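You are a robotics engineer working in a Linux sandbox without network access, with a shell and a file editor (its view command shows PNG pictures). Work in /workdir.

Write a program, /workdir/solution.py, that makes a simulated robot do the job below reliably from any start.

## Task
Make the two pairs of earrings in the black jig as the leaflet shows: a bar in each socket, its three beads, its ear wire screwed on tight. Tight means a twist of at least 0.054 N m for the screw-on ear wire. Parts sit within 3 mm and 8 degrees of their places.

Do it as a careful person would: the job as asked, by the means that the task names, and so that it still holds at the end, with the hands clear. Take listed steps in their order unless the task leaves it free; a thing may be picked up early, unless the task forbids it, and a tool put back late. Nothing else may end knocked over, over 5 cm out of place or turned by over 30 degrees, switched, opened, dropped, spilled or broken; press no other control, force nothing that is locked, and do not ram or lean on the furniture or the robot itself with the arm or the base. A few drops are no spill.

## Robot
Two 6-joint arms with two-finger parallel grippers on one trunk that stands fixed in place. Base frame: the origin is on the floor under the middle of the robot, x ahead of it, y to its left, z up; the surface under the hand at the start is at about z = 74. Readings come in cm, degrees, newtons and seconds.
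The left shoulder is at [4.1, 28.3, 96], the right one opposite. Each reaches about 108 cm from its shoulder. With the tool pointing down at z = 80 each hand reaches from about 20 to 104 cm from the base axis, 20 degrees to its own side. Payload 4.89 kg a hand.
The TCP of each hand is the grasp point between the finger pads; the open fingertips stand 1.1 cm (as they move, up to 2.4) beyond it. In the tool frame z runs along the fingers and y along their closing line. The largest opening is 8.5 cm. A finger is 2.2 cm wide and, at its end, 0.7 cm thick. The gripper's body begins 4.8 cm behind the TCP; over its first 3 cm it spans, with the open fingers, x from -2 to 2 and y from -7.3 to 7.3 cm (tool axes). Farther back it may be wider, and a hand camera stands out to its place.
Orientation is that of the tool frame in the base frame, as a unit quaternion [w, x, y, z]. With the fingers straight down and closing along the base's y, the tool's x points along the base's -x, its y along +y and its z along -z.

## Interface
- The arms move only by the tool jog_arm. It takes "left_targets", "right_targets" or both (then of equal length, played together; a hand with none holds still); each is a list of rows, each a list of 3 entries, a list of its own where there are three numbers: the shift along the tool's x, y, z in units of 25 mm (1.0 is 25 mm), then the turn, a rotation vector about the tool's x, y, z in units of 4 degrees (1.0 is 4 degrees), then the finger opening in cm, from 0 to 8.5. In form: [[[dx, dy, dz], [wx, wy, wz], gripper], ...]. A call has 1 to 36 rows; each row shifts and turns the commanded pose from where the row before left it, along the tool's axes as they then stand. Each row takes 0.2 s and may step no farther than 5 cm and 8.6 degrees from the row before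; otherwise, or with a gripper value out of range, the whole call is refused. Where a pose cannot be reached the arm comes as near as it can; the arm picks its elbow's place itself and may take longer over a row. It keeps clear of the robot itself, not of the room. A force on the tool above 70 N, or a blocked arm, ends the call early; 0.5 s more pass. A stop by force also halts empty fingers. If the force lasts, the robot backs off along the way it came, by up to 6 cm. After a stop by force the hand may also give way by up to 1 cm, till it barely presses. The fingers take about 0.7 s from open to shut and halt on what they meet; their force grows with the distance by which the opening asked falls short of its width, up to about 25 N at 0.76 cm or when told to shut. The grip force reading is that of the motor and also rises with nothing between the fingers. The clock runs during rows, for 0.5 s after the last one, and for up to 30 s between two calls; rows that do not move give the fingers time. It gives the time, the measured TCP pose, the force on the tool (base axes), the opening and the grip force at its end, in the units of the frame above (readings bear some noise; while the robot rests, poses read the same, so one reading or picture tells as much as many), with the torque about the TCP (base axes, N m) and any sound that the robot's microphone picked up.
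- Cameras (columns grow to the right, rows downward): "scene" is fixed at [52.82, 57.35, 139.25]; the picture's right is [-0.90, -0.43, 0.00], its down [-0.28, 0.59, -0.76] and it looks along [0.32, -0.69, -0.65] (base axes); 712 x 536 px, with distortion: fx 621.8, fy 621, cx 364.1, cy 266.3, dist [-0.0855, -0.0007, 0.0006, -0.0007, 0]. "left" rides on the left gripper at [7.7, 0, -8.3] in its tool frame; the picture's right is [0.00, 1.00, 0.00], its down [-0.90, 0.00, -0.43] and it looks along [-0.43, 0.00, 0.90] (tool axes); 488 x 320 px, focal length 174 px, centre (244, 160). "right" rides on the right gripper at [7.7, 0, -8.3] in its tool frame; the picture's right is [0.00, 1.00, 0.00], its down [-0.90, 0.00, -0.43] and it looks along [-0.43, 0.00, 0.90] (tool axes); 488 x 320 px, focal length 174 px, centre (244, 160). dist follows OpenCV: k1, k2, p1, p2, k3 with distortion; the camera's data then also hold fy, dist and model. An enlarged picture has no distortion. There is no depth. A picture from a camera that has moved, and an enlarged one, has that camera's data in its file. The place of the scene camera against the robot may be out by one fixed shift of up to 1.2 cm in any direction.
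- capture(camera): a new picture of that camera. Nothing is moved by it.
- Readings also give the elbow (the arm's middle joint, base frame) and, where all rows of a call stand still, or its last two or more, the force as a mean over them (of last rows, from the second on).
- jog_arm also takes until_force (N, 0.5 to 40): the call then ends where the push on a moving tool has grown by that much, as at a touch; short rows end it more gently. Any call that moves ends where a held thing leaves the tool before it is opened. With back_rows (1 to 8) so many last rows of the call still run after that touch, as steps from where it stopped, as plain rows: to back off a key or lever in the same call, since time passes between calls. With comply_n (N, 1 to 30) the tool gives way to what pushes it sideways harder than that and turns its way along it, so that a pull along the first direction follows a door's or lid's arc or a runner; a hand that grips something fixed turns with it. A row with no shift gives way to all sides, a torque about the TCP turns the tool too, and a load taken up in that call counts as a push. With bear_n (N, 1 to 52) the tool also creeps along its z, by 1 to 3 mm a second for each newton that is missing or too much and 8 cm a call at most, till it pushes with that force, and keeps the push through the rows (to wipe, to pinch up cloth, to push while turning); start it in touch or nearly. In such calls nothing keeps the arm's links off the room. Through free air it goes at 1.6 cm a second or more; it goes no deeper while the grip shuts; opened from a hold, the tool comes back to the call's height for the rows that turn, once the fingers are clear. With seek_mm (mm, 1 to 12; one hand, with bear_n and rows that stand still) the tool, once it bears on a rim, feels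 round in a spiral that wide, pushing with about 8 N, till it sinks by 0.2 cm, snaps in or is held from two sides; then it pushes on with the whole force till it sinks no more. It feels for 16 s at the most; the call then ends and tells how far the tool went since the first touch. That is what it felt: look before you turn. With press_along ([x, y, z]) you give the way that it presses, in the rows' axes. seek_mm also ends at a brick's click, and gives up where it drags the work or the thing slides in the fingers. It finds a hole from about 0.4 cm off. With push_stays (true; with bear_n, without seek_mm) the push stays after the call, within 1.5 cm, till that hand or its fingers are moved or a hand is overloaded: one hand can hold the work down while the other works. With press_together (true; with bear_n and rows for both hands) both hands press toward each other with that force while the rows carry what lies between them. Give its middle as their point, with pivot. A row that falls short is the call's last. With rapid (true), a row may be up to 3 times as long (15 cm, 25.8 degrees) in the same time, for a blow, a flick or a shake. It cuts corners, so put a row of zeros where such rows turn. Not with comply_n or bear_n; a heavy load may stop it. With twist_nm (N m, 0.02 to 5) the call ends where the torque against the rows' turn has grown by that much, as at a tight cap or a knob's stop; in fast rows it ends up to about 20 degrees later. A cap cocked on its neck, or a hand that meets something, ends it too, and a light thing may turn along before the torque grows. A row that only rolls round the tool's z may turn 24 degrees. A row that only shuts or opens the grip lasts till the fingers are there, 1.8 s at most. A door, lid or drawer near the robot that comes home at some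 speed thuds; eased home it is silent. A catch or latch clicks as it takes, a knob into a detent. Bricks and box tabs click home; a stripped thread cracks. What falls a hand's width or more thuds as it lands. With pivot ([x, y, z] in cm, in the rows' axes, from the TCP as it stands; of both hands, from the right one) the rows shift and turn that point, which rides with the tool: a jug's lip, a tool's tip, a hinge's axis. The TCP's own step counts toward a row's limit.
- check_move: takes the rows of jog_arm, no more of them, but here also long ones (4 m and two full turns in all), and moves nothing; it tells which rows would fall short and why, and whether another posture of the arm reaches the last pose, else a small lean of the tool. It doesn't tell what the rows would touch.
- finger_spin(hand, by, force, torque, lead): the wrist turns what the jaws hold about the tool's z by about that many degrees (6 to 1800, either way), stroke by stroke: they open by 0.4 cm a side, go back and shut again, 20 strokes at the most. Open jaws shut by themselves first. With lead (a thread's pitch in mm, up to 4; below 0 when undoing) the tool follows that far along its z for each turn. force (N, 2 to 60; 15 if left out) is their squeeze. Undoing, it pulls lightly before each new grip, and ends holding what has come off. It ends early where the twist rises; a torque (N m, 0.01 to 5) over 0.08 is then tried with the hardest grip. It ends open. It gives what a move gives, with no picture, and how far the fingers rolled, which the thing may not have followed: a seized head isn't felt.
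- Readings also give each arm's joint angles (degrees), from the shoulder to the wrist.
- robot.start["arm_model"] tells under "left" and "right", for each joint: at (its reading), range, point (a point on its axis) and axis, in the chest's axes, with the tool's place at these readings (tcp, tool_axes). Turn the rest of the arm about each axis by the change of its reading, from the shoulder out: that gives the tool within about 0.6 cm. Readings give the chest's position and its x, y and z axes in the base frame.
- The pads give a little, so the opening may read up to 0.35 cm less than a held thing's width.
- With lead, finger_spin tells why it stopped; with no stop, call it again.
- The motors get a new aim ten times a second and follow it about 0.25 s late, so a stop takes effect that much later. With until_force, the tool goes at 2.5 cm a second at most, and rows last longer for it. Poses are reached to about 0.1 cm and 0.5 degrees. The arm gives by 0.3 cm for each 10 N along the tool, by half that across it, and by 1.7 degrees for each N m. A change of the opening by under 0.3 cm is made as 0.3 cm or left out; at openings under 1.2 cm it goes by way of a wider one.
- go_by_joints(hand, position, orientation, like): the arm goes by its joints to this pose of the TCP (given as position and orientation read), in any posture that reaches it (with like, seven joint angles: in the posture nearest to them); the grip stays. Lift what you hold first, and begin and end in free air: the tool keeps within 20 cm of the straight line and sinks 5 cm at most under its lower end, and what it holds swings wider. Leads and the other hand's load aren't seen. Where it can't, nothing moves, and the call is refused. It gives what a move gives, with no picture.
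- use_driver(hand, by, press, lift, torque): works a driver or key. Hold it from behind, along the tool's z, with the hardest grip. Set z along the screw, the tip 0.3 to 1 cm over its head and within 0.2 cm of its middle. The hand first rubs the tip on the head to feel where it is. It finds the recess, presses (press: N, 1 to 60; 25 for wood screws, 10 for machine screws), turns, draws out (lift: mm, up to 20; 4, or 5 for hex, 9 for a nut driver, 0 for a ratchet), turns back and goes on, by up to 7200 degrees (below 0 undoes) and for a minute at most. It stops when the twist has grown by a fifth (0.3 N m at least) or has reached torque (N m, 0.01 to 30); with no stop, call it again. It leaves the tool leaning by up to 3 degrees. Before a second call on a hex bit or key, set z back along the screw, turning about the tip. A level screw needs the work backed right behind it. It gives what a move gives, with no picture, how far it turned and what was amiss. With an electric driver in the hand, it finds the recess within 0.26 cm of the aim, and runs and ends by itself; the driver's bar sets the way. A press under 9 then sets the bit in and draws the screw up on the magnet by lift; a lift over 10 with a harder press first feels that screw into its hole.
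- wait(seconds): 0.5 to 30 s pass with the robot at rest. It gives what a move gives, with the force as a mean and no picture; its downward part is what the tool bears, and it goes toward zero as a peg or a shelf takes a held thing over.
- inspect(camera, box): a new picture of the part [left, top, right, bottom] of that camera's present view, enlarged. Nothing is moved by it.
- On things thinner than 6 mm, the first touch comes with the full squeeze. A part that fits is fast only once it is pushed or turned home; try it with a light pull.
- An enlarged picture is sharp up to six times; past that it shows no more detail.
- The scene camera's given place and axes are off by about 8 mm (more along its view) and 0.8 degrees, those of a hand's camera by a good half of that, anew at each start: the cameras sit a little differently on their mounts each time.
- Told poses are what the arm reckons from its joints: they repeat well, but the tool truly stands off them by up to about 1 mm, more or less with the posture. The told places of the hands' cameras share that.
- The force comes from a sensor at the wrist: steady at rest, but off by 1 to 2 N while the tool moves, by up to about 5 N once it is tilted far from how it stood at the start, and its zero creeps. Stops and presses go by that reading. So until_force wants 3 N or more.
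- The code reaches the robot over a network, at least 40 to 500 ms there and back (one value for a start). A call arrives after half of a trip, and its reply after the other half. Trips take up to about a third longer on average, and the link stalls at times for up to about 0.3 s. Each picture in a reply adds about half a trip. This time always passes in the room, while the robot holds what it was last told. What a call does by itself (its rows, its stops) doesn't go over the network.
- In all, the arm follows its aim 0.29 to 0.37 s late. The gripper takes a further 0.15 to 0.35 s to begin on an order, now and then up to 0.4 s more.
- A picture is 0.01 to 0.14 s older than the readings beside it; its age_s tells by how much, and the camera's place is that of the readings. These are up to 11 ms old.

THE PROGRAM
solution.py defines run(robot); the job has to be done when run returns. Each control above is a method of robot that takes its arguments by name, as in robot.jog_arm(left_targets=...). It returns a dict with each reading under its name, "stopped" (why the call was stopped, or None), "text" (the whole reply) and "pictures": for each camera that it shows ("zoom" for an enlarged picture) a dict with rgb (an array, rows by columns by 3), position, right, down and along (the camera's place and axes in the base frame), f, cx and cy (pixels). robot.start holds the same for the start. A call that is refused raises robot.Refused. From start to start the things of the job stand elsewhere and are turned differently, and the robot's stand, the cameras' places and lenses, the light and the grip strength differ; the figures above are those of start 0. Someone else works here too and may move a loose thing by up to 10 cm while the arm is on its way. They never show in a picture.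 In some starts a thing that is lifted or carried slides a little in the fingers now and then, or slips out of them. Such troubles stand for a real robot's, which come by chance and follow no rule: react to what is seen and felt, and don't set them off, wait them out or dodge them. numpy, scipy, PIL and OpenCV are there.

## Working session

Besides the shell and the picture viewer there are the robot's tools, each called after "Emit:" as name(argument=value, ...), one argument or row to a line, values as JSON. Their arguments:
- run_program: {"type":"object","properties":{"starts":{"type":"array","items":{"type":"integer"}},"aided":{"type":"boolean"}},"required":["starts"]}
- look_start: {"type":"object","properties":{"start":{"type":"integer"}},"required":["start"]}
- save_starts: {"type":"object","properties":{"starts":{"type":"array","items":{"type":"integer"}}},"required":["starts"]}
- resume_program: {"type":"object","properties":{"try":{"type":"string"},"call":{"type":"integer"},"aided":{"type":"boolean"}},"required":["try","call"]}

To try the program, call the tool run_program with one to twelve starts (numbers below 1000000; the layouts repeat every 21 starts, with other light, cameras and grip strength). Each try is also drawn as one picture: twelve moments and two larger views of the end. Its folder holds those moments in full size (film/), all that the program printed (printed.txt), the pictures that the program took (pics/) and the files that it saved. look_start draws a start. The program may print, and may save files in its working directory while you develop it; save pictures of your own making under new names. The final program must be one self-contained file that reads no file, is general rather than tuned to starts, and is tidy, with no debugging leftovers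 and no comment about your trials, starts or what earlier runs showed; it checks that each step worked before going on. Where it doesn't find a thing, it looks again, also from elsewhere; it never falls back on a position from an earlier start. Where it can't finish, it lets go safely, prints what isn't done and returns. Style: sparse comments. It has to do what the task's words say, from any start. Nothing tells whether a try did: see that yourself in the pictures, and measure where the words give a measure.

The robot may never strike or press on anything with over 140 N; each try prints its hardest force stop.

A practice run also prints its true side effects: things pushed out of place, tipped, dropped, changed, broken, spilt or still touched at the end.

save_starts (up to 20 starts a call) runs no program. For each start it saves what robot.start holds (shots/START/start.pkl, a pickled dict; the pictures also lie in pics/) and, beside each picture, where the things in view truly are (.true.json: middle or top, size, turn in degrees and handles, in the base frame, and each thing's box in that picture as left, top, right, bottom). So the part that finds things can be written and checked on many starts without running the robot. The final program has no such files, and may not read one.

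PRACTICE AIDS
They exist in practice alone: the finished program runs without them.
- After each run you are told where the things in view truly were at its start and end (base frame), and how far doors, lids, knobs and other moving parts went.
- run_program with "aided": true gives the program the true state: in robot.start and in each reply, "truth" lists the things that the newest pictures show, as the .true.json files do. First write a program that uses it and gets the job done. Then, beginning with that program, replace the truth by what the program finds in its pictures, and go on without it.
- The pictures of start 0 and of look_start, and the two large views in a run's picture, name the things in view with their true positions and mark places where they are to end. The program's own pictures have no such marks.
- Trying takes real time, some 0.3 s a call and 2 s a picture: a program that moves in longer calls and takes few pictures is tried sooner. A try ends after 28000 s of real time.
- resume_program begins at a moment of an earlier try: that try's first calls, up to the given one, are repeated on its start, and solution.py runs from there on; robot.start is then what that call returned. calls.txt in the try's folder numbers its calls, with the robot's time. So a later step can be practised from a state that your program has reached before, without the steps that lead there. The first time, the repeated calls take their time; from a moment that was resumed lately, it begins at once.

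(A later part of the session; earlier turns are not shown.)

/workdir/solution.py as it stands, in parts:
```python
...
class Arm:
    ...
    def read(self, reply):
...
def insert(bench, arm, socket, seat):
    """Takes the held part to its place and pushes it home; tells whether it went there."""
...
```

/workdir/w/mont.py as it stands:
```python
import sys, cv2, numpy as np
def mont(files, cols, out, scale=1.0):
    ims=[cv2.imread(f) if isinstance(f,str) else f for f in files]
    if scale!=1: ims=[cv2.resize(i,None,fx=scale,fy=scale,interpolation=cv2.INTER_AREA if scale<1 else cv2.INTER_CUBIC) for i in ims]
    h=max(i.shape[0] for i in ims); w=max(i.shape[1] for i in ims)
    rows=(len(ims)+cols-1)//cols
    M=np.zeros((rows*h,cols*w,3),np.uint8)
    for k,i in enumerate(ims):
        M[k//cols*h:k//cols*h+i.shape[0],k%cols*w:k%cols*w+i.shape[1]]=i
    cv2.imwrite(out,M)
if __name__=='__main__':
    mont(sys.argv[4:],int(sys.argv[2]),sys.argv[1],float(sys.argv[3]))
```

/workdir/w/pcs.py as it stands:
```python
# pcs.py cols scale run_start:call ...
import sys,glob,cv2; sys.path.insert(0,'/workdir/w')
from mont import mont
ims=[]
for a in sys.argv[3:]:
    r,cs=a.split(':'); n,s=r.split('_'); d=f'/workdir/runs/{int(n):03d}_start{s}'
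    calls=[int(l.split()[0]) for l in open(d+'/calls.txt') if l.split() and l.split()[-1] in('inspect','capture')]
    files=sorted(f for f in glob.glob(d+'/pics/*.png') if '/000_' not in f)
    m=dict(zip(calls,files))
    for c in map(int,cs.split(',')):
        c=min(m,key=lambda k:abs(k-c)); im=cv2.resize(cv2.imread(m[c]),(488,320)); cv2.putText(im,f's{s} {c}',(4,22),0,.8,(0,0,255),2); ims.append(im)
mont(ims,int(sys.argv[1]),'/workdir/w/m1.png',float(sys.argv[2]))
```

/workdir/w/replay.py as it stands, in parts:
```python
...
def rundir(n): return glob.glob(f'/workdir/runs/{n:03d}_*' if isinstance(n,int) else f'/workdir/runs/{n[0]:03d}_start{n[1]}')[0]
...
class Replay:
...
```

Emit:
run_program(
  starts=[0,4,8,9,15,16,17,18,20,3,13,12],
  aided=true,
)

```text
start 0: the program ran to its end; ended at 62 s after 50 calls; force stops 0; side effects: none; picture: runs/034_start0/film.png
truly, at the start (base frame, cm): earring bar middle [89.7, 13.3, 77.6], turned -90.0 degrees; chunky pink bicone middle [71.5, -14.4, 75.6], turned -132.0 degrees; silver rondelle middle [68.8, 4.6, 75.2], turned 131.0 degrees; chunky pink bicone middle [67.9, 8.2, 75.6], turned -91.0 degrees; earring bar middle [89.7, 17.9, 77.6], turned -90.0 degrees; chunky pink bicone middle [71.1, 22.3, 75.6], turned -90.0 degrees; silver rondelle middle [71.1, -9.6, 75.2], turned -53.0 degrees; chunky pink bicone middle [77.5, 25.6, 75.6], turned 67.0 degrees; earring bar middle [89.7, -13.7, 77.6], turned -90.0 degrees; chunky purple bicone middle [76.1, -18.1, 75.6], turned -170.0 degrees; silver rondelle middle [68.5, -3.5, 75.2], turned -107.0 degrees; chunky teal bicone middle [78.8, -18.6, 75.6], turned -8.0 degrees; earring bar middle [89.7, -18.3, 77.6], turned -90.0 degrees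; chunky purple bicone middle [74.8, -24.0, 75.6], turned 104.0 degrees; silver rondelle middle [77.0, -11.0, 75.2], turned 98.0 degrees; chunky teal bicone middle [78.5, -25.9, 75.6], turned 82.0 degrees
truly, at the end (base frame, cm): earring bar middle [89.7, 13.3, 77.6], turned -90.0 degrees; chunky pink bicone middle [71.5, -14.4, 75.6], turned -132.0 degrees; silver rondelle middle [68.8, 4.6, 75.2], turned 131.0 degrees; chunky pink bicone middle [67.9, 8.2, 75.6], turned -91.0 degrees; earring bar middle [89.7, 17.9, 77.6], turned -90.0 degrees; chunky pink bicone middle [71.1, 22.3, 75.6], turned -90.0 degrees; silver rondelle middle [71.1, -9.6, 75.2], turned -53.0 degrees; chunky pink bicone middle [77.5, 25.6, 75.6], turned 67.0 degrees; earring bar middle [89.7, -13.7, 77.6], turned -90.0 degrees; chunky purple bicone middle [76.1, -18.1, 75.6], turned -170.0 degrees; silver rondelle middle [68.5, -3.5, 75.2], turned -107.0 degrees; chunky teal bicone middle [78.8, -18.6, 75.6], turned -8.0 degrees; earring bar middle [89.7, -18.3, 77.6], turned -90.0 degrees; chunky purple bicone middle [74.8, -24.0, 75.6], turned 104.0 degrees; silver rondelle middle [77.0, -11.0, 75.2], turned 98.0 degrees; chunky teal bicone middle [78.5, -25.9, 75.6], turned 82.0 degrees
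18 cal left [84.08 -0.18 76.45] 0.0 [ 0.28  0.2   0.02 -0.   -0.05 -0.36] 0.99
49 Traceback (most recent call last):
  File "solution.py", line 1441, in run
    calibrate(bench, arm)
    ~~~~~~~~~^^^^^^^^^^^^
  File "solution.py", line 768, in calibrate
    raise Trouble('the hand camera could not be calibrated')
<run_path>.Trouble: the hand camera could not be calibrated

Stopped because the hand camera could not be calibrated. Not done: earring 1: bar, pink, rondelle, pink, wire, tightening; earring 2: bar, pink, rondelle, pink, wire, tightening; earring 3: bar, purple, rondelle, teal, wire, tightening; earring 4: bar, purple, rondelle, teal, wire, tightening
calls 51 real 58 cpu 4

start 4: the program ran to its end; ended at 1358 s after 760 calls; force stops 0; side effects: none; picture: runs/034_start4/film.png
truly, at the start (base frame, cm): earring bar middle [89.7, 18.3, 77.6], turned -90.0 degrees; chunky pink bicone middle [65.3, -8.7, 74.8], turned -74.0 degrees; silver rondelle middle [81.0, 23.7, 75.2], turned 5.0 degrees; chunky pink bicone middle [72.2, 33.1, 74.8], turned -78.0 degrees; earring bar middle [89.7, 22.9, 77.6], turned -90.0 degrees; chunky pink bicone middle [69.2, 16.6, 75.6], turned 45.0 degrees; silver rondelle middle [70.6, 10.6, 75.2], turned -38.0 degrees; chunky pink bicone middle [71.1, 2.5, 75.6], turned 180.0 degrees; earring bar middle [89.7, -8.7, 77.6], turned -90.0 degrees; chunky purple bicone middle [74.0, -10.0, 75.6], turned 77.0 degrees; silver rondelle middle [76.9, -6.1, 75.2], turned 76.0 degrees; chunky teal bicone middle [65.4, -17.8, 74.8], turned -166.0 degrees; earring bar middle [89.7, -13.3, 77.6], turned -90.0 degrees; chunky purple bicone middle [82.3, -18.8, 75.6], turned -117.0 degrees; silver rondelle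 middle [70.4, -6.2, 75.2], turned 102.0 degrees; chunky teal bicone middle [85.5, -20.2, 75.6], turned -78.0 degrees
truly, at the end (base frame, cm): earring bar middle [84.2, 7.0, 78.8], turned -93.0 degrees; chunky pink bicone middle [84.1, 7.0, 80.3], turned -74.0 degrees; chunky pink bicone middle [84.1, 11.4, 77.9], turned 163.0 degrees; earring bar middle [84.2, 11.4, 78.8], turned -91.0 degrees; chunky pink bicone middle [84.1, 7.0, 77.9], turned 27.0 degrees; chunky pink bicone middle [84.1, 11.4, 80.3], turned -159.0 degrees; earring bar middle [84.2, 2.6, 78.8], turned -92.0 degrees; chunky purple bicone middle [84.2, 2.6, 77.9], turned 73.0 degrees; chunky teal bicone middle [84.2, -1.7, 80.3], turned -131.0 degrees; earring bar middle [84.2, -1.8, 78.8], turned -93.0 degrees; chunky purple bicone middle [84.2, -1.7, 77.9], turned -63.0 degrees; silver rondelle middle [84.2, -1.7, 79.1], turned 98.0 degrees; chunky teal bicone middle [84.1, 2.6, 80.3], turned -130.0 degrees; screw-on ear wire middle [84.5, 6.9, 82.6], turned 148.0 degrees; screw-on ear wire middle [84.3, 11.2, 82.6], turned 123.0 degrees; screw-on ear wire middle [83.9, -1.8, 82.6], turned 4.0 degrees
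18 cal left [84.11  4.86 76.44] -0.13 [ 0.38 -0.21  0.7   0.08  0.09  0.92] 0.99
35 cal right [84.24  4.73 76.48] 0.12 [ 0.24  0.27 -0.24 -0.17 -0.18  0.31] 0.99
92 survey missing [] t 103.8
291 LAY DOWN rondelle 2
484 tight 14 11 0.33 1.19 t 750.8
506 push wire True 0.35 [ 0.05 -0.05] [ 0.4 -0.7  1.7]
567 tight 13 170 0.33 1.19 t 930.7
583 LAY DOWN wire 2
662 tight 14 19 0.3 1.19 t 1147.6
668 plan wire 3 left [-18.78  -5.73  -1.69] lies 90 tilt 0 [-0.57 -1.02  1.84] 4.254692595171106 2.3 None t 1150.0
676 LAY DOWN wire 3
752 tight 13 180 0.27 1.19 t 1345.0
calls 761 real 2326 cpu 62

start 8: the program ran to its end; ended at 1752 s after 816 calls; force stops 0; side effects: none; picture: runs/034_start8/film.png
truly, at the start (base frame, cm): earring bar middle [89.7, 13.3, 77.6], turned -90.0 degrees; chunky pink bicone middle [74.1, 10.6, 75.6], turned -33.0 degrees; silver rondelle middle [69.7, -10.9, 75.2], turned 142.0 degrees; chunky pink bicone middle [73.0, -7.7, 75.6], turned 177.0 degrees; earring bar middle [89.7, 17.9, 77.6], turned -90.0 degrees; chunky pink bicone middle [82.0, 29.7, 74.8], turned -114.0 degrees; silver rondelle middle [66.0, 20.8, 74.4], turned 142.0 degrees; chunky pink bicone middle [71.5, 6.2, 75.6], turned -63.0 degrees; earring bar middle [89.7, -13.7, 77.6], turned -90.0 degrees; chunky purple bicone middle [69.1, -5.6, 75.6], turned 178.0 degrees; silver rondelle middle [82.7, -20.1, 75.2], turned -47.0 degrees; chunky teal bicone middle [65.3, -5.2, 74.8], turned 105.0 degrees; earring bar middle [89.7, -18.3, 77.6], turned -90.0 degrees; chunky purple bicone middle [73.0, -25.1, 75.6], turned 179.0 degrees; silver rondelle middle [71.5, -1.0, 75.2], turned -35.0 degrees; chunky teal bicone middle [90.0, -32.8, 74.8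], turned -36.0 degrees
truly, at the end (base frame, cm): earring bar middle [84.2, 2.0, 78.8], turned -94.0 degrees; chunky pink bicone middle [84.3, 2.1, 77.9], turned -20.0 degrees; silver rondelle middle [84.2, -6.8, 79.1], turned 141.0 degrees; chunky pink bicone middle [84.2, 2.1, 80.3], turned -178.0 degrees; earring bar middle [84.2, 6.4, 78.8], turned -93.0 degrees; chunky pink bicone middle [84.2, 6.4, 77.9], turned 118.0 degrees; silver rondelle middle [84.2, 6.4, 79.1], turned -38.0 degrees; chunky pink bicone middle [84.2, 6.4, 80.3], turned -87.0 degrees; earring bar middle [84.2, -2.3, 78.8], turned -91.0 degrees; chunky purple bicone middle [84.2, -2.3, 77.9], turned -153.0 degrees; silver rondelle middle [84.2, -2.3, 79.1], turned -43.0 degrees; chunky teal bicone middle [84.2, -2.3, 80.3], turned 124.0 degrees; earring bar middle [84.2, -6.8, 78.8], turned -92.0 degrees; chunky purple bicone middle [84.2, -6.8, 77.9], turned -63.0 degrees; silver rondelle middle [84.2, 2.1, 79.1], turned -81.0 degrees; chunky teal bicone middle [84.2, -6.8, 80.3], turned 2.0 degrees
18 cal left [84.17 -0.09 76.51] 0.27 [-0.23  0.35  0.05 -0.3  -0.17  0.94] 0.99
35 cal right [84.32 -0.3  76.44] 0.25 [ 0.29 -0.35  0.13 -0.22 -0.32 -0.41] 0.99
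90 survey missing [] t 134.6
254 LAY DOWN rondelle 0
283 TROUBLE rondelle 1 <run_path>.Trouble: the rondelle is not where it was None 2.44
287 not there rondelle [-12.71  -0.74  -1.3 ]
439 LAY DOWN wire 0
444 plan wire 0 left [-15.64  11.92  -1.08] lies 91 tilt 0 [ 0.82 -0.75  1.88] 4.093364455388596 1.8 None t 794.9
451 TROUBLE wire 0 <run_path>.Trouble: the fingers did not close on the wire None 4.12
455 not there wire [-15.64  11.94  -1.08]
531 tight 14 12 0.32 1.2 t 1025.2
609 tight 14 10 0.3 1.24 t 1233.4
615 plan wire 2 right [-15.55 -15.88  -1.08] lies 88 tilt 0 [ 0.46 -0.94  1.86] 4.473556746382765 2.5 None t 1241.4
622 LAY DOWN wire 2
698 tight 13 76 0.29 1.2 t 1454.8
704 plan wire 3 left [-15.34   3.32  -1.12] lies 90 tilt 0 [0.46 1.03 1.86] 4.254254190116746 2.5 None t 1463.3
711 LAY DOWN wire 3
731 LAY DOWN wire 3
808 tight 13 157 0.25 1.2 t 1735.4
calls 817 real 2823 cpu 74

start 9: the program ran to its end; ended at 1337 s after 751 calls; force stops 0; side effects: none; picture: runs/034_start9/film.png
truly, at the start (base frame, cm): earring bar middle [89.7, 13.3, 77.6], turned -90.0 degrees; chunky pink bicone middle [72.4, 23.0, 75.6], turned 64.0 degrees; silver rondelle middle [65.5, -5.1, 74.4], turned 100.0 degrees; chunky pink bicone middle [81.5, 14.6, 75.6], turned 75.0 degrees; earring bar middle [89.7, 17.9, 77.6], turned -90.0 degrees; chunky pink bicone middle [73.4, -10.6, 75.6], turned -125.0 degrees; silver rondelle middle [68.0, -14.1, 75.2], turned 180.0 degrees; chunky pink bicone middle [68.1, 6.1, 75.6], turned 32.0 degrees; earring bar middle [89.7, -13.7, 77.6], turned -90.0 degrees; chunky purple bicone middle [72.5, 0.0, 75.6], turned 98.0 degrees; silver rondelle middle [68.8, -19.1, 75.2], turned -113.0 degrees; chunky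 teal bicone middle [72.5, -5.5, 75.6], turned -82.0 degrees; earring bar middle [89.7, -18.3, 77.6], turned -90.0 degrees; chunky purple bicone middle [89.9, -28.4, 74.8], turned -151.0 degrees; silver rondelle middle [65.8, -1.0, 74.4], turned 160.0 degrees; chunky teal bicone middle [77.6, -30.9, 74.8], turned 9.0 degrees
truly, at the end (base frame, cm): earring bar middle [84.2, 2.0, 78.8], turned -95.0 degrees; chunky pink bicone middle [84.2, 6.4, 80.3], turned 63.0 degrees; silver rondelle middle [84.2, 2.0, 79.1], turned 119.0 degrees; chunky pink bicone middle [84.1, 6.4, 77.9], turned 26.0 degrees; earring bar middle [84.2, 6.4, 78.8], turned -90.0 degrees; chunky pink bicone middle [84.2, 2.0, 80.3], turned -134.0 degrees; silver rondelle middle [84.1, -2.4, 79.1], turned -164.0 degrees; chunky pink bicone middle [84.1, 1.9, 77.9], turned -20.0 degrees; earring bar middle [84.2, -2.4, 78.8], turned -89.0 degrees; chunky purple bicone middle [84.1, -2.4, 77.9], turned 72.0 degrees; silver rondelle middle [84.2, -6.8, 79.1], turned -93.0 degrees; chunky teal bicone middle [84.1, -2.4, 80.3], turned -88.0 degrees; earring bar middle [84.2, -6.8, 78.8], turned -92.0 degrees; chunky purple bicone middle [84.2, -6.8, 77.9], turned 26.0 degrees; silver rondelle middle [84.2, 6.4, 79.1], turned 144.0 degrees; chunky teal bicone middle [84.2, -6.8, 80.3], turned 47.0 degrees
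18 cal left [84.28 -0.11 76.46] -0.06 [ 0.08 -0.58  0.26 -0.   -0.32  0.53] 0.99
35 cal right [84.17 -0.23 76.43] -0.49 [-0.08 -0.19  0.48  0.08 -0.18 -0.07] 0.95
90 survey missing [] t 93.6
125 push bar False -0.09 [0.02 0.01] [-0.8 -0.3  2.9]
406 LAY DOWN wire 0
411 plan wire 0 left [-8.69 25.43 -1.08] lies 88 tilt 0 [ 1.1  -0.9   1.82] 4.235159711074822 2.3 None t 570.2
417 LAY DOWN wire 0
491 tight 13 166 0.2 1.2 t 755.1
569 tight 13 179 0.22 1.2 t 930.4
575 plan wire 2 right [ -0.05 -13.49  -1.16] lies 87 tilt 0 [-0.81  0.75  1.89] 4.098463513913795 2.0 None t 936.7
582 LAY DOWN wire 2
659 tight 13 178 0.23 1.17 t 1137.2
683 push wire True 0.3 [0.01 0.07] [-0.51  0.7   0.7 ]
743 tight 13 182 0.27 1.25 t 1322.5
calls 752 real 2367 cpu 64

start 15: the program ran to its end; ended at 675 s after 476 calls; force stops 0; side effects: none; picture: runs/034_start15/film.png
truly, at the start (base frame, cm): earring bar middle [89.7, 13.3, 77.6], turned -90.0 degrees; chunky pink bicone middle [74.6, 9.7, 75.6], turned 79.0 degrees; silver rondelle middle [67.9, -14.8, 75.2], turned -61.0 degrees; chunky pink bicone middle [77.9, 15.2, 75.6], turned -173.0 degrees; earring bar middle [89.7, 17.9, 77.6], turned -90.0 degrees; chunky pink bicone middle [70.3, 22.6, 75.6], turned 30.0 degrees; silver rondelle middle [72.2, 30.6, 74.4], turned -153.0 degrees; chunky pink bicone middle [65.4, -6.1, 74.8], turned 113.0 degrees; earring bar middle [89.7, -13.7, 77.6], turned -90.0 degrees; chunky purple bicone middle [75.8, -13.5, 75.6], turned 156.0 degrees; silver rondelle middle [68.3, 14.0, 75.2], turned 105.0 degrees; chunky teal bicone middle [69.7, 9.3, 75.6], turned -63.0 degrees; earring bar middle [89.7, -18.3, 77.6], turned -90.0 degrees; chunky purple bicone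 middle [79.6, -24.5, 75.6], turned 167.0 degrees; silver rondelle middle [73.3, -19.5, 75.2], turned 70.0 degrees; chunky teal bicone middle [80.3, -21.2, 75.6], turned -144.0 degrees
truly, at the end (base frame, cm): earring bar middle [84.2, 2.0, 78.8], turned -88.0 degrees; chunky pink bicone middle [84.2, 2.0, 77.9], turned 68.0 degrees; silver rondelle middle [84.2, -6.8, 79.1], turned -51.0 degrees; chunky pink bicone middle [84.3, 6.4, 77.9], turned 158.0 degrees; earring bar middle [84.2, 6.4, 78.8], turned -89.0 degrees; chunky pink bicone middle [84.3, 6.4, 80.3], turned 1.0 degrees; silver rondelle middle [84.3, 6.4, 79.1], turned -169.0 degrees; chunky pink bicone middle [84.3, 2.0, 80.3], turned 135.0 degrees; earring bar middle [84.2, -2.4, 78.8], turned -91.0 degrees; chunky purple bicone middle [84.2, -2.3, 77.9], turned -157.0 degrees; silver rondelle middle [84.3, 2.0, 79.1], turned 91.0 degrees; chunky teal bicone middle [84.3, -6.8, 80.3], turned -45.0 degrees; earring bar middle [84.2, -6.8, 78.8], turned -90.0 degrees; chunky purple bicone middle [84.2, -6.8, 77.9], turned -67.0 degrees; silver rondelle middle [84.2, -2.3, 79.1], turned 58.0 degrees; chunky teal bicone middle [84.2, -2.3, 80.3], turned -178.0 degrees
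18 cal left [84.19 -0.24 76.55] 0.07 [-0.15  0.12  0.28 -0.18  0.57 -0.39] 0.98
35 cal right [84.2  -0.18 76.37] -0.09 [ 0.31  0.11  0.24 -0.33 -0.46 -0.72] 0.97
96 survey missing [] t 115.6
402 plan wire 0 left [ 6.79 27.83 -1.82] lies 65 tilt 0 [-0.16  0.77  1.78] 4.31759964463012 3.6 None t 549.4
409 TROUBLE wire 0 <run_path>.Trouble: a finger met something on its way to the wire None 4.38
413 plan wire 0 left [ 6.75 27.82 -1.79] lies 66 tilt 0 [-0.75  0.89  1.93] 4.4191862023230835 5.1 None t 590.8
419 TROUBLE wire 0 <run_path>.Trouble: a finger met something on its way to the wire None 4.38
423 plan wire 0 left [ 6.79 27.85 -1.83] lies 67 tilt 0 [-0.17  0.78  1.81] 4.312501616340486 5.6 None t 603.1
430 TROUBLE wire 0 <run_path>.Trouble: a finger met something on its way to the wire None 4.38
434 plan wire 0 left [ 6.85 28.02 -1.63] lies 68 tilt 0 [-0.13  0.79  1.74] 4.334717210716096 7.8 None t 616.5
439 TROUBLE wire 0 <run_path>.Trouble: a finger met something on its way to the wire None 4.38
443 plan wire 0 left [ 6.79 27.83 -1.8 ] lies 66 tilt 0 [-0.15  0.78  1.72] 4.314406311001522 9.6 None t 628.0
448 TROUBLE wire 0 <run_path>.Trouble: a finger met something on its way to the wire None 4.38
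452 plan wire 0 left [ 6.86 27.88 -1.87] lies 65 tilt 0 [-0.23  0.75  1.72] 4.256697891137541 11.7 None t 639.2
457 TROUBLE wire 0 <run_path>.Trouble: a finger met something on its way to the wire None 4.38
461 plan wire 0 left [ 6.75 27.95 -1.63] lies 71 tilt 0 [0.6  0.69 1.83] 4.167869341885928 13.6 None t 650.6
466 TROUBLE wire 0 <run_path>.Trouble: a finger met something on its way to the wire None 4.09
470 plan wire 0 left [ 6.8  27.82 -1.84] lies 66 tilt 0 [-0.17  0.77  1.81] 4.305562941078278 15.6 None t 662.8
475 TROUBLE wire 0 <run_path>.Trouble: a finger met something on its way to the wire None 4.38
475 Traceback (most recent call last):
  File "solution.py", line 1444, in run
    assemble(bench)
    ~~~~~~~~^^^^^^^
  File "solution.py", line 1422, in assemble
    add_part(bench, socket)
    ~~~~~~~~^^^^^^^^^^^^^^^
  File "solution.py", line 1265, in add_part
    raise LookupError(f'the {name} would not go into its place')
LookupError: the wire would not go into its place

Stopped because the wire would not go into its place. Not done: earring 1: wire, tightening; earring 2: wire, tightening; earring 3: wire, tightening; earring 4: wire, tightening
calls 477 real 707 cpu 71

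start 16: the program ran to its end; ended at 491 s after 368 calls; force stops 0; side effects: none; picture: runs/034_start16/film.png
truly, at the start (base frame, cm): earring bar middle [89.7, 13.3, 77.6], turned -90.0 degrees; chunky pink bicone middle [71.7, -7.0, 75.6], turned -109.0 degrees; silver rondelle middle [69.5, 8.0, 75.2], turned 25.0 degrees; chunky pink bicone middle [80.9, 23.8, 75.6], turned 180.0 degrees; earring bar middle [89.7, 17.9, 77.6], turned -90.0 degrees; chunky pink bicone middle [69.2, 24.0, 75.6], turned -116.0 degrees; silver rondelle middle [65.2, -13.5, 74.4], turned -159.0 degrees; chunky pink bicone middle [73.7, 28.7, 74.8], turned -54.0 degrees; earring bar middle [89.7, -13.7, 77.6], turned -90.0 degrees; chunky purple bicone middle [76.0, -14.5, 75.6], turned -134.0 degrees; silver rondelle middle [94.2, -28.1, 74.4], turned -159.0 degrees; chunky teal bicone middle [68.8, 12.7, 75.6], turned 162.0 degrees; earring bar middle [89.7, -18.3, 77.6], turned -90.0 degrees; chunky purple bicone middle [84.8, -34.0, 74.8], turned -34.0 degrees; silver rondelle middle [64.6, 14.4, 74.4], turned 83.0 degrees; chunky teal bicone middle [83.3, -21.5, 75.6], turned -135.0 degrees
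truly, at the end (base frame, cm): earring bar middle [84.2, 2.0, 78.8], turned -88.0 degrees; chunky pink bicone middle [84.2, 2.0, 77.9], turned -70.0 degrees; silver rondelle middle [84.2, 2.0, 79.1], turned -2.0 degrees; chunky pink bicone middle [84.3, 6.4, 77.9], turned 68.0 degrees; earring bar middle [84.2, 6.4, 78.8], turned -87.0 degrees; chunky pink bicone middle [69.2, 24.0, 75.6], turned -116.0 degrees; silver rondelle middle [84.2, -2.3, 79.1], turned -142.0 degrees; chunky pink bicone middle [73.7, 28.7, 74.8], turned -54.0 degrees; earring bar middle [84.2, -2.4, 78.8], turned -95.0 degrees; chunky purple bicone middle [84.2, -2.4, 77.9], turned -68.0 degrees; silver rondelle middle [94.3, -29.6, 74.4], turned -159.0 degrees; chunky teal bicone middle [68.8, 12.7, 75.6], turned 162.0 degrees; earring bar middle [84.2, -6.8, 78.8], turned -92.0 degrees; chunky purple bicone middle [84.3, -6.7, 77.9], turned 23.0 degrees; silver rondelle middle [84.2, 6.3, 79.1], turned 85.0 degrees; chunky teal bicone middle [83.3, -21.5, 75.6], turned -135.0 degrees
18 cal left [84.22 -0.3  76.54] -0.06 [ 0.33 -0.02 -0.03  0.21 -0.04 -0.11] 0.99
35 cal right [84.27 -0.22 76.52] 0.0 [-0.13  0.18 -0.32 -0.07  0.35  0.46] 0.97
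90 survey missing [] t 99.6
304 TROUBLE rondelle 3 <run_path>.Trouble: a finger met something on its way to the rondelle None 2.48
313 TROUBLE rondelle 3 <run_path>.Trouble: a finger met something on its way to the rondelle None 2.48
323 TROUBLE rondelle 3 <run_path>.Trouble: a finger met something on its way to the rondelle None 2.48
332 TROUBLE rondelle 3 <run_path>.Trouble: a finger met something on its way to the rondelle None 2.48
341 TROUBLE rondelle 3 <run_path>.Trouble: a finger met something on its way to the rondelle None 2.48
350 TROUBLE rondelle 3 <run_path>.Trouble: a finger met something on its way to the rondelle None 2.48
359 TROUBLE rondelle 3 <run_path>.Trouble: a finger met something on its way to the rondelle None 2.48
365 drag rondelle right [0.03 0.03 0.1 ] [-0.  -1.8  0. ] [-0.2 -0.1 -0.3]
366 dragged [ 0.04 -1.76  0.1 ] [-0.1  1.2  3.9] None
367 Traceback (most recent call last):
  File "solution.py", line 1444, in run
    assemble(bench)
    ~~~~~~~~^^^^^^^
  File "solution.py", line 1422, in assemble
    add_part(bench, socket)
    ~~~~~~~~^^^^^^^^^^^^^^^
  File "solution.py", line 1265, in add_part
    raise LookupError(f'the {name} would not go into its place')
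LookupError: the rondelle would not go into its place

Stopped because the rondelle would not go into its place. Not done: earring 1: pink, wire, tightening; earring 2: pink, wire, tightening; earring 3: teal, wire, tightening; earring 4: rondelle, teal, wire, tightening
calls 369 real 484 cpu 45

start 17: the program ran to its end; ended at 1400 s after 827 calls; force stops 0; side effects: none; picture: runs/034_start17/film.png
truly, at the start (base frame, cm): earring bar middle [89.7, 13.3, 77.6], turned -90.0 degrees; chunky pink bicone middle [62.6, 15.4, 74.7], turned -89.0 degrees; silver rondelle middle [80.2, 21.3, 75.2], turned 161.0 degrees; chunky pink bicone middle [68.0, -0.9, 75.6], turned 70.0 degrees; earring bar middle [89.7, 17.9, 77.6], turned -90.0 degrees; chunky pink bicone middle [77.8, 25.5, 75.6], turned 158.0 degrees; silver rondelle middle [74.2, 8.8, 75.2], turned 66.0 degrees; chunky pink bicone middle [70.5, 10.8, 75.6], turned 7.0 degrees; earring bar middle [89.7, -13.7, 77.6], turned -90.0 degrees; chunky purple bicone middle [93.0, -28.9, 74.8], turned 111.0 degrees; silver rondelle middle [65.3, -14.1, 74.4], turned -91.0 degrees; chunky teal bicone middle [73.7, -17.6, 75.6], turned 44.0 degrees; earring bar middle [89.7, -18.3, 77.6], turned -90.0 degrees; chunky purple bicone middle [85.5, -31.7, 74.8], turned 122.0 degrees; silver rondelle middle [69.0, -18.0, 75.2], turned 174.0 degrees; chunky teal bicone middle [80.1, -33.4, 74.8], turned -160.0 degrees
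truly, at the end (base frame, cm): earring bar middle [84.2, 2.0, 78.8], turned -93.0 degrees; chunky pink bicone middle [84.2, 6.3, 80.3], turned -166.0 degrees; chunky pink bicone middle [84.2, 2.0, 80.3], turned 91.0 degrees; earring bar middle [84.2, 6.3, 78.8], turned -91.0 degrees; chunky pink bicone middle [84.2, 6.3, 77.9], turned 27.0 degrees; chunky pink bicone middle [84.1, 1.9, 77.9], turned -20.0 degrees; earring bar middle [84.2, -2.4, 78.8], turned -95.0 degrees; chunky purple bicone middle [84.1, -6.9, 77.9], turned 71.0 degrees; silver rondelle middle [84.1, -6.8, 79.1], turned -74.0 degrees; chunky teal bicone middle [84.2, -2.4, 80.3], turned 92.0 degrees; earring bar middle [84.2, -6.8, 78.8], turned -95.0 degrees; chunky purple bicone middle [84.1, -2.4, 77.9], turned 161.0 degrees; silver rondelle middle [84.2, -2.4, 79.1], turned 176.0 degrees; chunky teal bicone middle [84.2, -6.8, 80.3], turned -132.0 degrees; screw-on ear wire middle [84.5, 6.2, 82.6], turned 151.0 degrees; screw-on ear wire middle [84.5, 1.8, 82.6], turned 158.0 degrees
18 cal left [84.16 -0.2  76.43] -0.77 [ 0.33 -0.2   0.66  0.08 -0.02  0.22] 0.98
35 cal right [84.24 -0.24 76.47] -0.58 [-0.5  -0.39  0.16  0.26  0.4   0.48] 0.96
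90 survey missing [] t 96.7
217 TROUBLE purple 2 <run_path>.Trouble: the hand was stopped on its way stopped in row 13 (right hand): the held thing left the tool; the commanded pose is now the measured one 0.0
312 LAY DOWN rondelle 0
326 LAY DOWN rondelle 0
446 push pink True 2.09 [-0.02  0.  ] [-0.99 -0.51  0.6 ]
499 plan wire 0 left [-8.68 18.24 -1.14] lies 90 tilt 0 [ 0.82 -0.75  1.93] 4.093556959936072 1.9 None t 582.4
506 LAY DOWN wire 0
523 push wire True 0.28 [-0.01  0.  ] [ 1.   -0.29  2.3 ]
585 tight 13 184 0.28 1.2 t 858.5
661 tight 13 176 0.25 1.2 t 1026.1
736 tight 13 186 0.3 1.25 t 1196.6
751 not there wire [  8.96 -27.56  -1.9 ]
819 tight 14 22 0.28 1.2 t 1387.4
calls 828 real 2373 cpu 75

start 18: the program ran to its end; ended at 1464 s after 711 calls; force stops 0; side effects: none; picture: runs/034_start18/film.png
truly, at the start (base frame, cm): earring bar middle [89.7, 8.3, 77.6], turned -90.0 degrees; chunky pink bicone middle [80.6, -18.8, 75.6], turned -3.0 degrees; silver rondelle middle [75.4, 18.7, 75.2], turned 128.0 degrees; chunky pink bicone middle [68.3, 0.0, 75.6], turned 28.0 degrees; earring bar middle [89.7, 12.9, 77.6], turned -90.0 degrees; chunky pink bicone middle [68.7, 5.6, 75.6], turned -166.0 degrees; silver rondelle middle [71.9, 22.7, 74.4], turned 111.0 degrees; chunky pink bicone middle [65.4, 10.8, 74.8], turned -40.0 degrees; earring bar middle [89.7, -18.7, 77.6], turned -90.0 degrees; chunky purple bicone middle [70.6, -15.1, 75.6], turned 41.0 degrees; silver rondelle middle [71.0, -7.2, 75.2], turned -125.0 degrees; chunky teal bicone middle [75.6, 5.0, 75.6], turned -75.0 degrees; earring bar middle [89.7, -23.3, 77.6], turned -90.0 degrees; chunky purple bicone middle [88.6, -37.8, 74.8], turned -6.0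 degrees; silver rondelle middle [70.3, -22.0, 75.2], turned -87.0 degrees; chunky teal bicone middle [75.4, -27.2, 75.6], turned -40.0 degrees
truly, at the end (base frame, cm): earring bar middle [84.2, -3.0, 78.8], turned -93.0 degrees; chunky pink bicone middle [84.2, -3.1, 80.3], turned 0.0 degrees; silver rondelle middle [84.1, 1.4, 79.1], turned -166.0 degrees; chunky pink bicone middle [84.2, 1.4, 80.3], turned 46.0 degrees; chunky pink bicone middle [84.2, -3.1, 77.9], turned 118.0 degrees; silver rondelle middle [84.1, -11.9, 79.1], turned -1.0 degrees; chunky pink bicone middle [84.1, 1.4, 77.9], turned -64.0 degrees; earring bar middle [84.1, -7.5, 78.8], turned -89.0 degrees; chunky purple bicone middle [84.1, -7.5, 77.9], turned 72.0 degrees; silver rondelle middle [84.2, -3.1, 79.1], turned -134.0 degrees; chunky teal bicone middle [84.1, -11.9, 80.3], turned -102.0 degrees; earring bar middle [84.1, -11.9, 78.8], turned -90.0 degrees; chunky purple bicone middle [84.1, -11.9, 77.9], turned 27.0 degrees; silver rondelle middle [84.1, -7.5, 79.1], turned -71.0 degrees; chunky teal bicone middle [84.1, -7.5, 80.3], turned 0.0 degrees; screw-on ear wire middle [84.4, -3.2, 82.6], turned 153.0 degrees
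18 cal left [84.19 -5.25 76.47] 0.32 [-0.1  -0.17 -0.48  0.36  0.26  0.06] 1.0
35 cal right [84.15 -5.21 76.48] -0.16 [ 0.28  0.22  0.04  0.24 -0.05 -0.22] 0.98
90 survey missing [] t 120.8
395 plan wire 0 left [-3.37 27.8  -1.81] lies 71 tilt 0 [-0.55  0.89  1.84] 4.053595591719039 3.4 None t 629.0
404 LAY DOWN wire 0
479 tight 14 16 0.21 1.2 t 869.1
556 tight 13 184 0.17 1.2 t 1068.4
628 tight 13 172 0.21 1.2 t 1255.2
703 tight 14 9 0.18 1.2 t 1449.1
calls 712 real 2512 cpu 59

start 20: the program ran to its end; ended at 39 s after 33 calls; force stops 0; side effects: none; picture: runs/034_start20/film.png
truly, at the start (base frame, cm): earring bar middle [89.7, 13.3, 77.6], turned -90.0 degrees; chunky pink bicone middle [71.9, -4.6, 75.6], turned 167.0 degrees; silver rondelle middle [85.5, -17.2, 75.2], turned 27.0 degrees; chunky pink bicone middle [82.8, 14.1, 75.6], turned 1.0 degrees; earring bar middle [89.7, 17.9, 77.6], turned -90.0 degrees; chunky pink bicone middle [76.2, 23.7, 75.6], turned 152.0 degrees; silver rondelle middle [65.3, 12.1, 74.4], turned 4.0 degrees; chunky pink bicone middle [79.4, 28.0, 74.8], turned -119.0 degrees; earring bar middle [89.7, -13.7, 77.6], turned -90.0 degrees; chunky purple bicone middle [63.0, -3.6, 74.7], turned -22.0 degrees; silver rondelle middle [73.7, 9.5, 75.2], turned 35.0 degrees; chunky teal bicone middle [77.0, -17.5, 75.6], turned -10.0 degrees; earring bar middle [89.7, -18.3, 77.6], turned -90.0 degrees; chunky purple bicone middle [78.4, -32.9, 74.8], turned -117.0 degrees; silver rondelle middle [66.0, 2.4, 74.4], turned 36.0 degrees; chunky teal bicone middle [75.6, -25.3, 75.6], turned 25.0 degrees
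truly, at the end (base frame, cm): earring bar middle [89.7, 13.3, 77.6], turned -90.0 degrees; chunky pink bicone middle [71.9, -4.6, 75.6], turned 167.0 degrees; silver rondelle middle [85.5, -17.2, 75.2], turned 27.0 degrees; chunky pink bicone middle [82.8, 14.1, 75.6], turned 1.0 degrees; earring bar middle [89.7, 17.9, 77.6], turned -90.0 degrees; chunky pink bicone middle [76.2, 23.7, 75.6], turned 152.0 degrees; silver rondelle middle [65.3, 12.1, 74.4], turned 4.0 degrees; chunky pink bicone middle [79.4, 28.0, 74.8], turned -119.0 degrees; earring bar middle [89.7, -13.7, 77.6], turned -90.0 degrees; chunky purple bicone middle [63.0, -3.6, 74.7], turned -22.0 degrees; silver rondelle middle [73.7, 9.5, 75.2], turned 35.0 degrees; chunky teal bicone middle [77.0, -17.5, 75.6], turned -10.0 degrees; earring bar middle [89.7, -18.3, 77.6], turned -90.0 degrees; chunky purple bicone middle [78.4, -32.9, 74.8], turned -117.0 degrees; silver rondelle middle [66.0, 2.4, 74.4], turned 36.0 degrees; chunky teal bicone middle [75.6, -25.3, 75.6], turned 25.0 degrees
32 Traceback (most recent call last):
  File "solution.py", line 1441, in run
    calibrate(bench, arm)
    ~~~~~~~~~^^^^^^^^^^^^
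  File "solution.py", line 768, in calibrate
    raise Trouble('the hand camera could not be calibrated')
<run_path>.Trouble: the hand camera could not be calibrated

Stopped because the hand camera could not be calibrated. Not done: earring 1: bar, pink, rondelle, pink, wire, tightening; earring 2: bar, pink, rondelle, pink, wire, tightening; earring 3: bar, purple, rondelle, teal, wire, tightening; earring 4: bar, purple, rondelle, teal, wire, tightening
calls 34 real 37 cpu 3

start 3: the program ran to its end; ended at 1456 s after 872 calls; force stops 0; side effects: none; picture: runs/034_start3/film.png
truly, at the start (base frame, cm): earring bar middle [89.7, 8.3, 77.6], turned -90.0 degrees; chunky pink bicone middle [65.5, 6.2, 74.8], turned -173.0 degrees; silver rondelle middle [70.4, -11.7, 75.2], turned 64.0 degrees; chunky pink bicone middle [71.4, 23.6, 74.8], turned 163.0 degrees; earring bar middle [89.7, 12.9, 77.6], turned -90.0 degrees; chunky pink bicone middle [71.2, -1.3, 75.6], turned 91.0 degrees; silver rondelle middle [78.9, 14.6, 75.2], turned -147.0 degrees; chunky pink bicone middle [69.0, 2.8, 75.6], turned 79.0 degrees; earring bar middle [89.7, -18.7, 77.6], turned -90.0 degrees; chunky purple bicone middle [65.2, -2.3, 74.8], turned -175.0 degrees; silver rondelle middle [81.9, 11.5, 75.2], turned 67.0 degrees; chunky teal bicone middle [75.8, 10.1, 75.6], turned 34.0 degrees; earring bar middle [89.7, -23.3, 77.6], turned -90.0 degrees; chunky purple bicone middle [79.5, -29.1, 75.6], turned -90.0 degrees; silver rondelle middle [69.0, -16.9, 75.2], turned -76.0 degrees; chunky teal bicone middle [77.7, -34.1, 74.8], turned -116.0 degrees
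truly, at the end (base frame, cm): earring bar middle [84.2, -3.0, 78.8], turned -88.0 degrees; chunky pink bicone middle [84.2, -2.9, 80.3], turned -157.0 degrees; silver rondelle middle [77.2, -10.7, 75.4], turned 77.0 degrees; chunky pink bicone middle [84.1, 1.4, 77.9], turned -151.0 degrees; earring bar middle [84.2, 1.4, 78.8], turned -91.0 degrees; chunky pink bicone middle [84.1, -2.9, 77.9], turned 77.0 degrees; silver rondelle middle [84.1, 1.4, 79.1], turned -96.0 degrees; chunky pink bicone middle [84.1, 1.4, 80.3], turned 48.0 degrees; earring bar middle [77.6, -10.8, 75.5], turned -105.0 degrees; chunky purple bicone middle [84.3, -11.8, 77.9], turned -113.0 degrees; silver rondelle middle [84.2, -3.0, 79.1], turned 67.0 degrees; chunky teal bicone middle [84.3, -11.8, 80.3], turned -16.0 degrees; earring bar middle [84.2, -11.8, 78.8], turned -92.0 degrees; chunky purple bicone middle [78.4, -11.1, 75.5], turned -106.0 degrees; silver rondelle middle [84.3, -11.8, 79.1], turned -58.0 degrees; chunky teal bicone middle [72.1, -14.0, 75.5], turned -151.0 degrees
18 cal left [84.18 -5.11 76.57] -0.01 [ 0.09 -0.48  0.17 -0.26  0.39  0.43] 1.0
35 cal right [84.24 -5.17 76.51] -0.55 [ 0.43 -0.28 -0.1   0.01  0.35 -0.34] 0.97
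90 survey missing [] t 111.0
485 tight 14 8 0.14 1.19 t 806.3
491 plan wire 1 right [-16.33   3.66  -1.17] lies 87 tilt 0 [ 0.91 -1.02  1.85] 3.8836526014030013 4.1 None t 813.0
498 LAY DOWN wire 1
578 tight 13 177 0.2 1.22 t 1018.5
584 plan wire 2 right [-15.88 -25.22  -1.13] lies 87 tilt 0 [2.7  0.46 2.02] 1.9500000000000002 5.6 None t 1021.2
591 LAY DOWN wire 2
600 not there wire [-9.48 -0.05 -1.14]
619 push wire True 0.2 [-0.02 -0.02] [ 1.01 -0.99  1.  ]
623 LAY DOWN wire 2
724 plan teal 2 right [-5.    2.69 -0.87] lies 89 tilt 0 [-0.5   0.    1.78] 2.4 3.2 None t 1229.2
732 LAY DOWN teal 2
753 LAY DOWN teal 2
814 TROUBLE rondelle 2 <run_path>.Trouble: the rondelle is not where it was None 2.52
820 TROUBLE rondelle 2 <run_path>.Trouble: the rondelle is not where it was None 2.52
830 TROUBLE rondelle 2 <run_path>.Trouble: the rondelle is not where it was None 2.52
836 drag rondelle right [ 0.04 -0.02 -0.12] [1.8 0.  0. ] [ 0.91 -0.99  0.9 ]
837 dragged [ 1.78  0.01 -0.15] [-1.99 -1.22  2.2 ] None
848 TROUBLE rondelle 2 <run_path>.Trouble: the rondelle is not where it was None 2.48
859 TROUBLE rondelle 2 <run_path>.Trouble: the fingers did not close on the rondelle None 2.48
865 TROUBLE rondelle 2 <run_path>.Trouble: the rondelle is not where it was None 2.48
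871 TROUBLE rondelle 2 <run_path>.Trouble: the rondelle is not where it was None 2.48
871 Traceback (most recent call last):
  File "solution.py", line 1444, in run
    assemble(bench)
    ~~~~~~~~^^^^^^^
  File "solution.py", line 1422, in assemble
    add_part(bench, socket)
    ~~~~~~~~^^^^^^^^^^^^^^^
  File "solution.py", line 1265, in add_part
    raise LookupError(f'the {name} would not go into its place')
LookupError: the rondelle would not go into its place

Stopped because the rondelle would not go into its place. Not done: earring 3: rondelle, teal, wire, tightening; earring 4: wire, tightening
calls 873 real 1947 cpu 144

start 13: the program ran to its end; ended at 988 s after 710 calls; force stops 0; side effects: none; picture: runs/034_start13/film.png
truly, at the start (base frame, cm): earring bar middle [89.7, 13.3, 77.6], turned -90.0 degrees; chunky pink bicone middle [70.3, 2.9, 75.6], turned 139.0 degrees; silver rondelle middle [65.4, -13.4, 74.4], turned 165.0 degrees; chunky pink bicone middle [93.8, 28.5, 74.8], turned 163.0 degrees; earring bar middle [89.7, 17.9, 77.6], turned -90.0 degrees; chunky pink bicone middle [69.8, 17.9, 75.6], turned 144.0 degrees; silver rondelle middle [72.2, -10.6, 75.2], turned 58.0 degrees; chunky pink bicone middle [73.4, 21.1, 75.6], turned 37.0 degrees; earring bar middle [89.7, -13.7, 77.6], turned -90.0 degrees; chunky purple bicone middle [70.4, -17.1, 75.6], turned -151.0 degrees; silver rondelle middle [84.4, -17.5, 75.2], turned 67.0 degrees; chunky teal bicone middle [62.7, 14.3, 74.7], turned -161.0 degrees; earring bar middle [89.7, -18.3, 77.6], turned -90.0 degrees; chunky purple bicone middle [71.4, -22.8, 75.6], turned -91.0 degrees; silver rondelle middle [81.5, -15.3, 75.2], turned 25.0 degrees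; chunky teal bicone middle [89.1, -34.1, 74.8], turned 15.0 degrees
truly, at the end (base frame, cm): earring bar middle [84.2, 2.0, 78.8], turned -90.0 degrees; chunky pink bicone middle [84.2, 2.0, 77.9], turned 112.0 degrees; silver rondelle middle [84.2, -6.7, 79.1], turned -178.0 degrees; chunky pink bicone middle [103.0, 27.8, 74.8], turned 161.0 degrees; earring bar middle [84.2, 6.4, 78.8], turned -92.0 degrees; chunky pink bicone middle [84.2, 6.4, 80.3], turned 150.0 degrees; chunky pink bicone middle [84.2, 6.5, 77.9], turned -11.0 degrees; earring bar middle [84.2, -2.4, 78.8], turned -92.0 degrees; chunky purple bicone middle [84.2, -2.4, 77.9], turned -111.0 degrees; silver rondelle middle [84.1, -2.4, 79.1], turned 167.0 degrees; chunky teal bicone middle [62.7, 14.3, 74.7], turned -161.0 degrees; earring bar middle [84.2, -6.8, 78.8], turned -92.0 degrees; chunky purple bicone middle [84.2, -6.8, 77.9], turned -69.0 degrees; silver rondelle middle [84.1, 1.9, 79.1], turned 26.0 degrees; chunky teal bicone middle [89.1, -34.1, 74.8], turned 15.0 degrees; screw-on ear wire middle [72.8, -6.2, 75.3], turned -75.0 degrees
18 cal left [84.28 -0.17 76.57] -0.41 [ 0.32 -0.13 -0.23  0.34 -0.34  0.91] 0.99
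35 cal right [84.24 -0.26 76.52] -0.47 [ 0.37 -0.05  0.71 -0.39  0.37  0.74] 0.93
92 survey missing [] t 100.3
173 not there pink [ 9.5  28.8  -1.68]
292 push rondelle True -0.26 [ 0.   -0.12] [0.6 0.5 0.7]
305 LAY DOWN rondelle 1
709 Traceback (most recent call last):
  File "solution.py", line 1444, in run
    assemble(bench)
    ~~~~~~~~^^^^^^^
  File "solution.py", line 1422, in assemble
    add_part(bench, socket)
    ~~~~~~~~^^^^^^^^^^^^^^^
  File "solution.py", line 1234, in add_part
    part = supply(bench, name, socket)
  File "solution.py", line 1228, in supply
    raise LookupError(f'no {name} is to be found')
LookupError: no pink is to be found

Stopped because no pink is to be found. Not done: earring 1: wire, tightening; earring 2: pink, wire, tightening; earring 3: teal, wire, tightening; earring 4: teal, wire, tightening
calls 711 real 915 cpu 164

start 12: the program ran to its end; ended at 2114 s after 1039 calls; force stops 0; side effects: none; picture: runs/034_start12/film.png
truly, at the start (base frame, cm): earring bar middle [61.7, 4.7, 77.6], turned 0.0 degrees; chunky pink bicone middle [69.7, -12.9, 75.6], turned 65.0 degrees; silver rondelle middle [63.4, -14.0, 75.2], turned -1.0 degrees; chunky pink bicone middle [85.1, -8.1, 75.6], turned 102.0 degrees; earring bar middle [57.1, 4.7, 77.6], turned 0.0 degrees; chunky pink bicone middle [62.7, -9.5, 75.6], turned 71.0 degrees; silver rondelle middle [53.8, -13.2, 75.2], turned 148.0 degrees; chunky pink bicone middle [46.4, -0.7, 74.8], turned -94.0 degrees; earring bar middle [88.7, 4.7, 77.6], turned 0.0 degrees; chunky purple bicone middle [90.1, -17.1, 75.6], turned 81.0 degrees; silver rondelle middle [63.0, -6.1, 75.2], turned -115.0 degrees; chunky teal bicone middle [94.9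, -19.7, 74.8], turned 64.0 degrees; earring bar middle [93.3, 4.7, 77.6], turned 0.0 degrees; chunky purple bicone middle [107.0, -9.3, 74.8], turned -60.0 degrees; silver rondelle middle [86.0, -15.7, 75.2], turned -142.0 degrees; chunky teal bicone middle [98.5, -11.6, 75.6], turned -57.0 degrees
truly, at the end (base frame, cm): earring bar middle [73.0, -0.8, 78.8], turned -5.0 degrees; chunky pink bicone middle [68.6, -0.8, 80.3], turned 93.0 degrees; silver rondelle middle [73.0, -0.8, 79.1], turned -11.0 degrees; chunky pink bicone middle [73.0, -0.8, 80.3], turned 175.0 degrees; earring bar middle [68.6, -0.8, 78.8], turned -5.0 degrees; chunky pink bicone middle [73.0, -0.9, 77.9], turned 26.0 degrees; silver rondelle middle [80.7, 4.6, 75.4], turned -112.0 degrees; chunky pink bicone middle [68.5, -0.8, 77.9], turned -62.0 degrees; earring bar middle [81.1, 4.4, 75.5], turned 68.0 degrees; chunky purple bicone middle [81.8, 4.2, 75.5], turned -111.0 degrees; silver rondelle middle [68.5, -0.8, 79.1], turned -49.0 degrees; chunky teal bicone middle [81.8, -0.7, 80.3], turned 0.0 degrees; earring bar middle [81.8, -0.8, 78.8], turned -2.0 degrees; chunky purple bicone middle [81.8, -0.7, 77.9], turned 21.0 degrees; chunky teal bicone middle [79.5, 5.1, 75.5], turned -112.0 degrees; screw-on ear wire middle [41.8, 15.3, 74.5], turned -92.0 degrees
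18 cal left [75.27 -0.87 76.51] 89.72 [-0.18 -0.5   0.16 -0.32  0.08 -0.22] 1.0
35 cal right [75.14 -0.75 76.5 ] 90.12 [ 0.64  0.41 -0.12  0.24  0.23 -0.15] 0.98
96 survey missing [] t 163.3
265 LAY DOWN rondelle 0
487 tight 14 19 0.15 1.25 t 960.5
493 plan wire 1 right [ 7.28 28.14 -1.92] lies 88 tilt 0 [-1.26  0.75  1.83] 3.6970964740191308 2.2 None t 968.3
496 TROUBLE wire 1 <run_path>.Trouble: the wire is not where it was None 3.72
501 not there wire [ 7.28 28.14 -1.92]
532 plan wire 1 right [ -9.31 -11.84  -1.11] lies 90 tilt 0 [-0.5   0.    1.93] 2.5 1.5 None t 1061.3
538 LAY DOWN wire 1
621 tight 14 7 0.18 1.25 t 1290.9
640 push wire True 0.39 [-0.06 -0.04] [ 3.6  -0.01  4.3 ]
654 TROUBLE wire 2 <run_path>.Trouble: the wire did not stay in its place None 2.76
702 drag wire right [-0.01  0.05 -0.03] [ 1.56 -0.9   0.  ] [-0.4  0.4  1.5]
703 dragged [ 1.58 -0.84 -0.13] [-0.3  0.9  0.9] None
713 not there wire [ 4.56 -8.25 -0.96]
1038 Traceback (most recent call last):
  File "solution.py", line 1444, in run
    assemble(bench)
    ~~~~~~~~^^^^^^^
  File "solution.py", line 1422, in assemble
    add_part(bench, socket)
    ~~~~~~~~^^^^^^^^^^^^^^^
  File "solution.py", line 1234, in add_part
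    part = supply(bench, name, socket)
  File "solution.py", line 1228, in supply
    raise LookupError(f'no {name} is to be found')
LookupError: no wire is to be found

Stopped because no wire is to be found. Not done: earring 3: wire, tightening; earring 4: wire, tightening
calls 1040 real 2524 cpu 185
```

```bash
cd /workdir; cat > /tmp/a.py <<'E'
import sys,io,contextlib; sys.path.insert(0,'/workdir/w')
import replay as rp, numpy as np
np.set_printoptions(precision=2,suppress=True,linewidth=200)
for s in (0,20):
    r=(34,s); g={}; f=rp.rundir(r)+'/solution.py'
    exec(compile(open(f).read(),f,'exec'),g); R=rp.Replay(r); g['REC']=R
    fj=g['fit_jig']
    def spy(views,fix,free):
        o=fj(views,fix,free); print(s,R.i,len(views),free,o[0].origin,round(o[0].yaw,2),o[1],round(o[2],2),file=sys.stderr); return o
    g['fit_jig']=spy
    with contextlib.redirect_stdout(io.StringIO()):
        try: g['_run'](R)
        except BaseException: pass
E
python3 /tmp/a.py; python3 w/pcs.py 4 .8 34_20:3,6,8,10,12,14,16,18
```

```text
0 5 1 False [ 1.32  2.05 -0.23] 0.02 [-0. -0. -0. -0.  0. -0.] 1.0
0 19 7 True [-0.25  0.26  0.21] -0.02 [ 0.28  0.2   0.02 -0.   -0.05 -0.36] 0.99
0 22 1 False [ 1.95 -1.66 -0.75] 0.08 [-0.  0.  0.  0.  0. -0.] 0.67
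0 36 7 True [-0.73 -0.46  0.76] -0.04 [-0.21  0.04  0.06 -0.09 -0.35 -1.12] 0.67
0 50 14 True [-0.73 -0.45  0.78] -0.15 [-0.16 -0.05  0.13 -0.06 -0.32 -1.14] 0.66
20 5 1 False [-0.16 -2.7   0.95] -0.21 [ 0.  0.  0.  0. -0.  0.] 0.63
20 19 7 True [ 0.77 -0.57 -0.92] 0.69 [-0.63 -0.24 -0.65  0.07 -0.03  1.28] 0.63
20 33 14 True [ 0.77 -0.58 -0.92] 0.54 [-0.68 -0.31 -0.52  0.08 -0.05  1.28] 0.63
```

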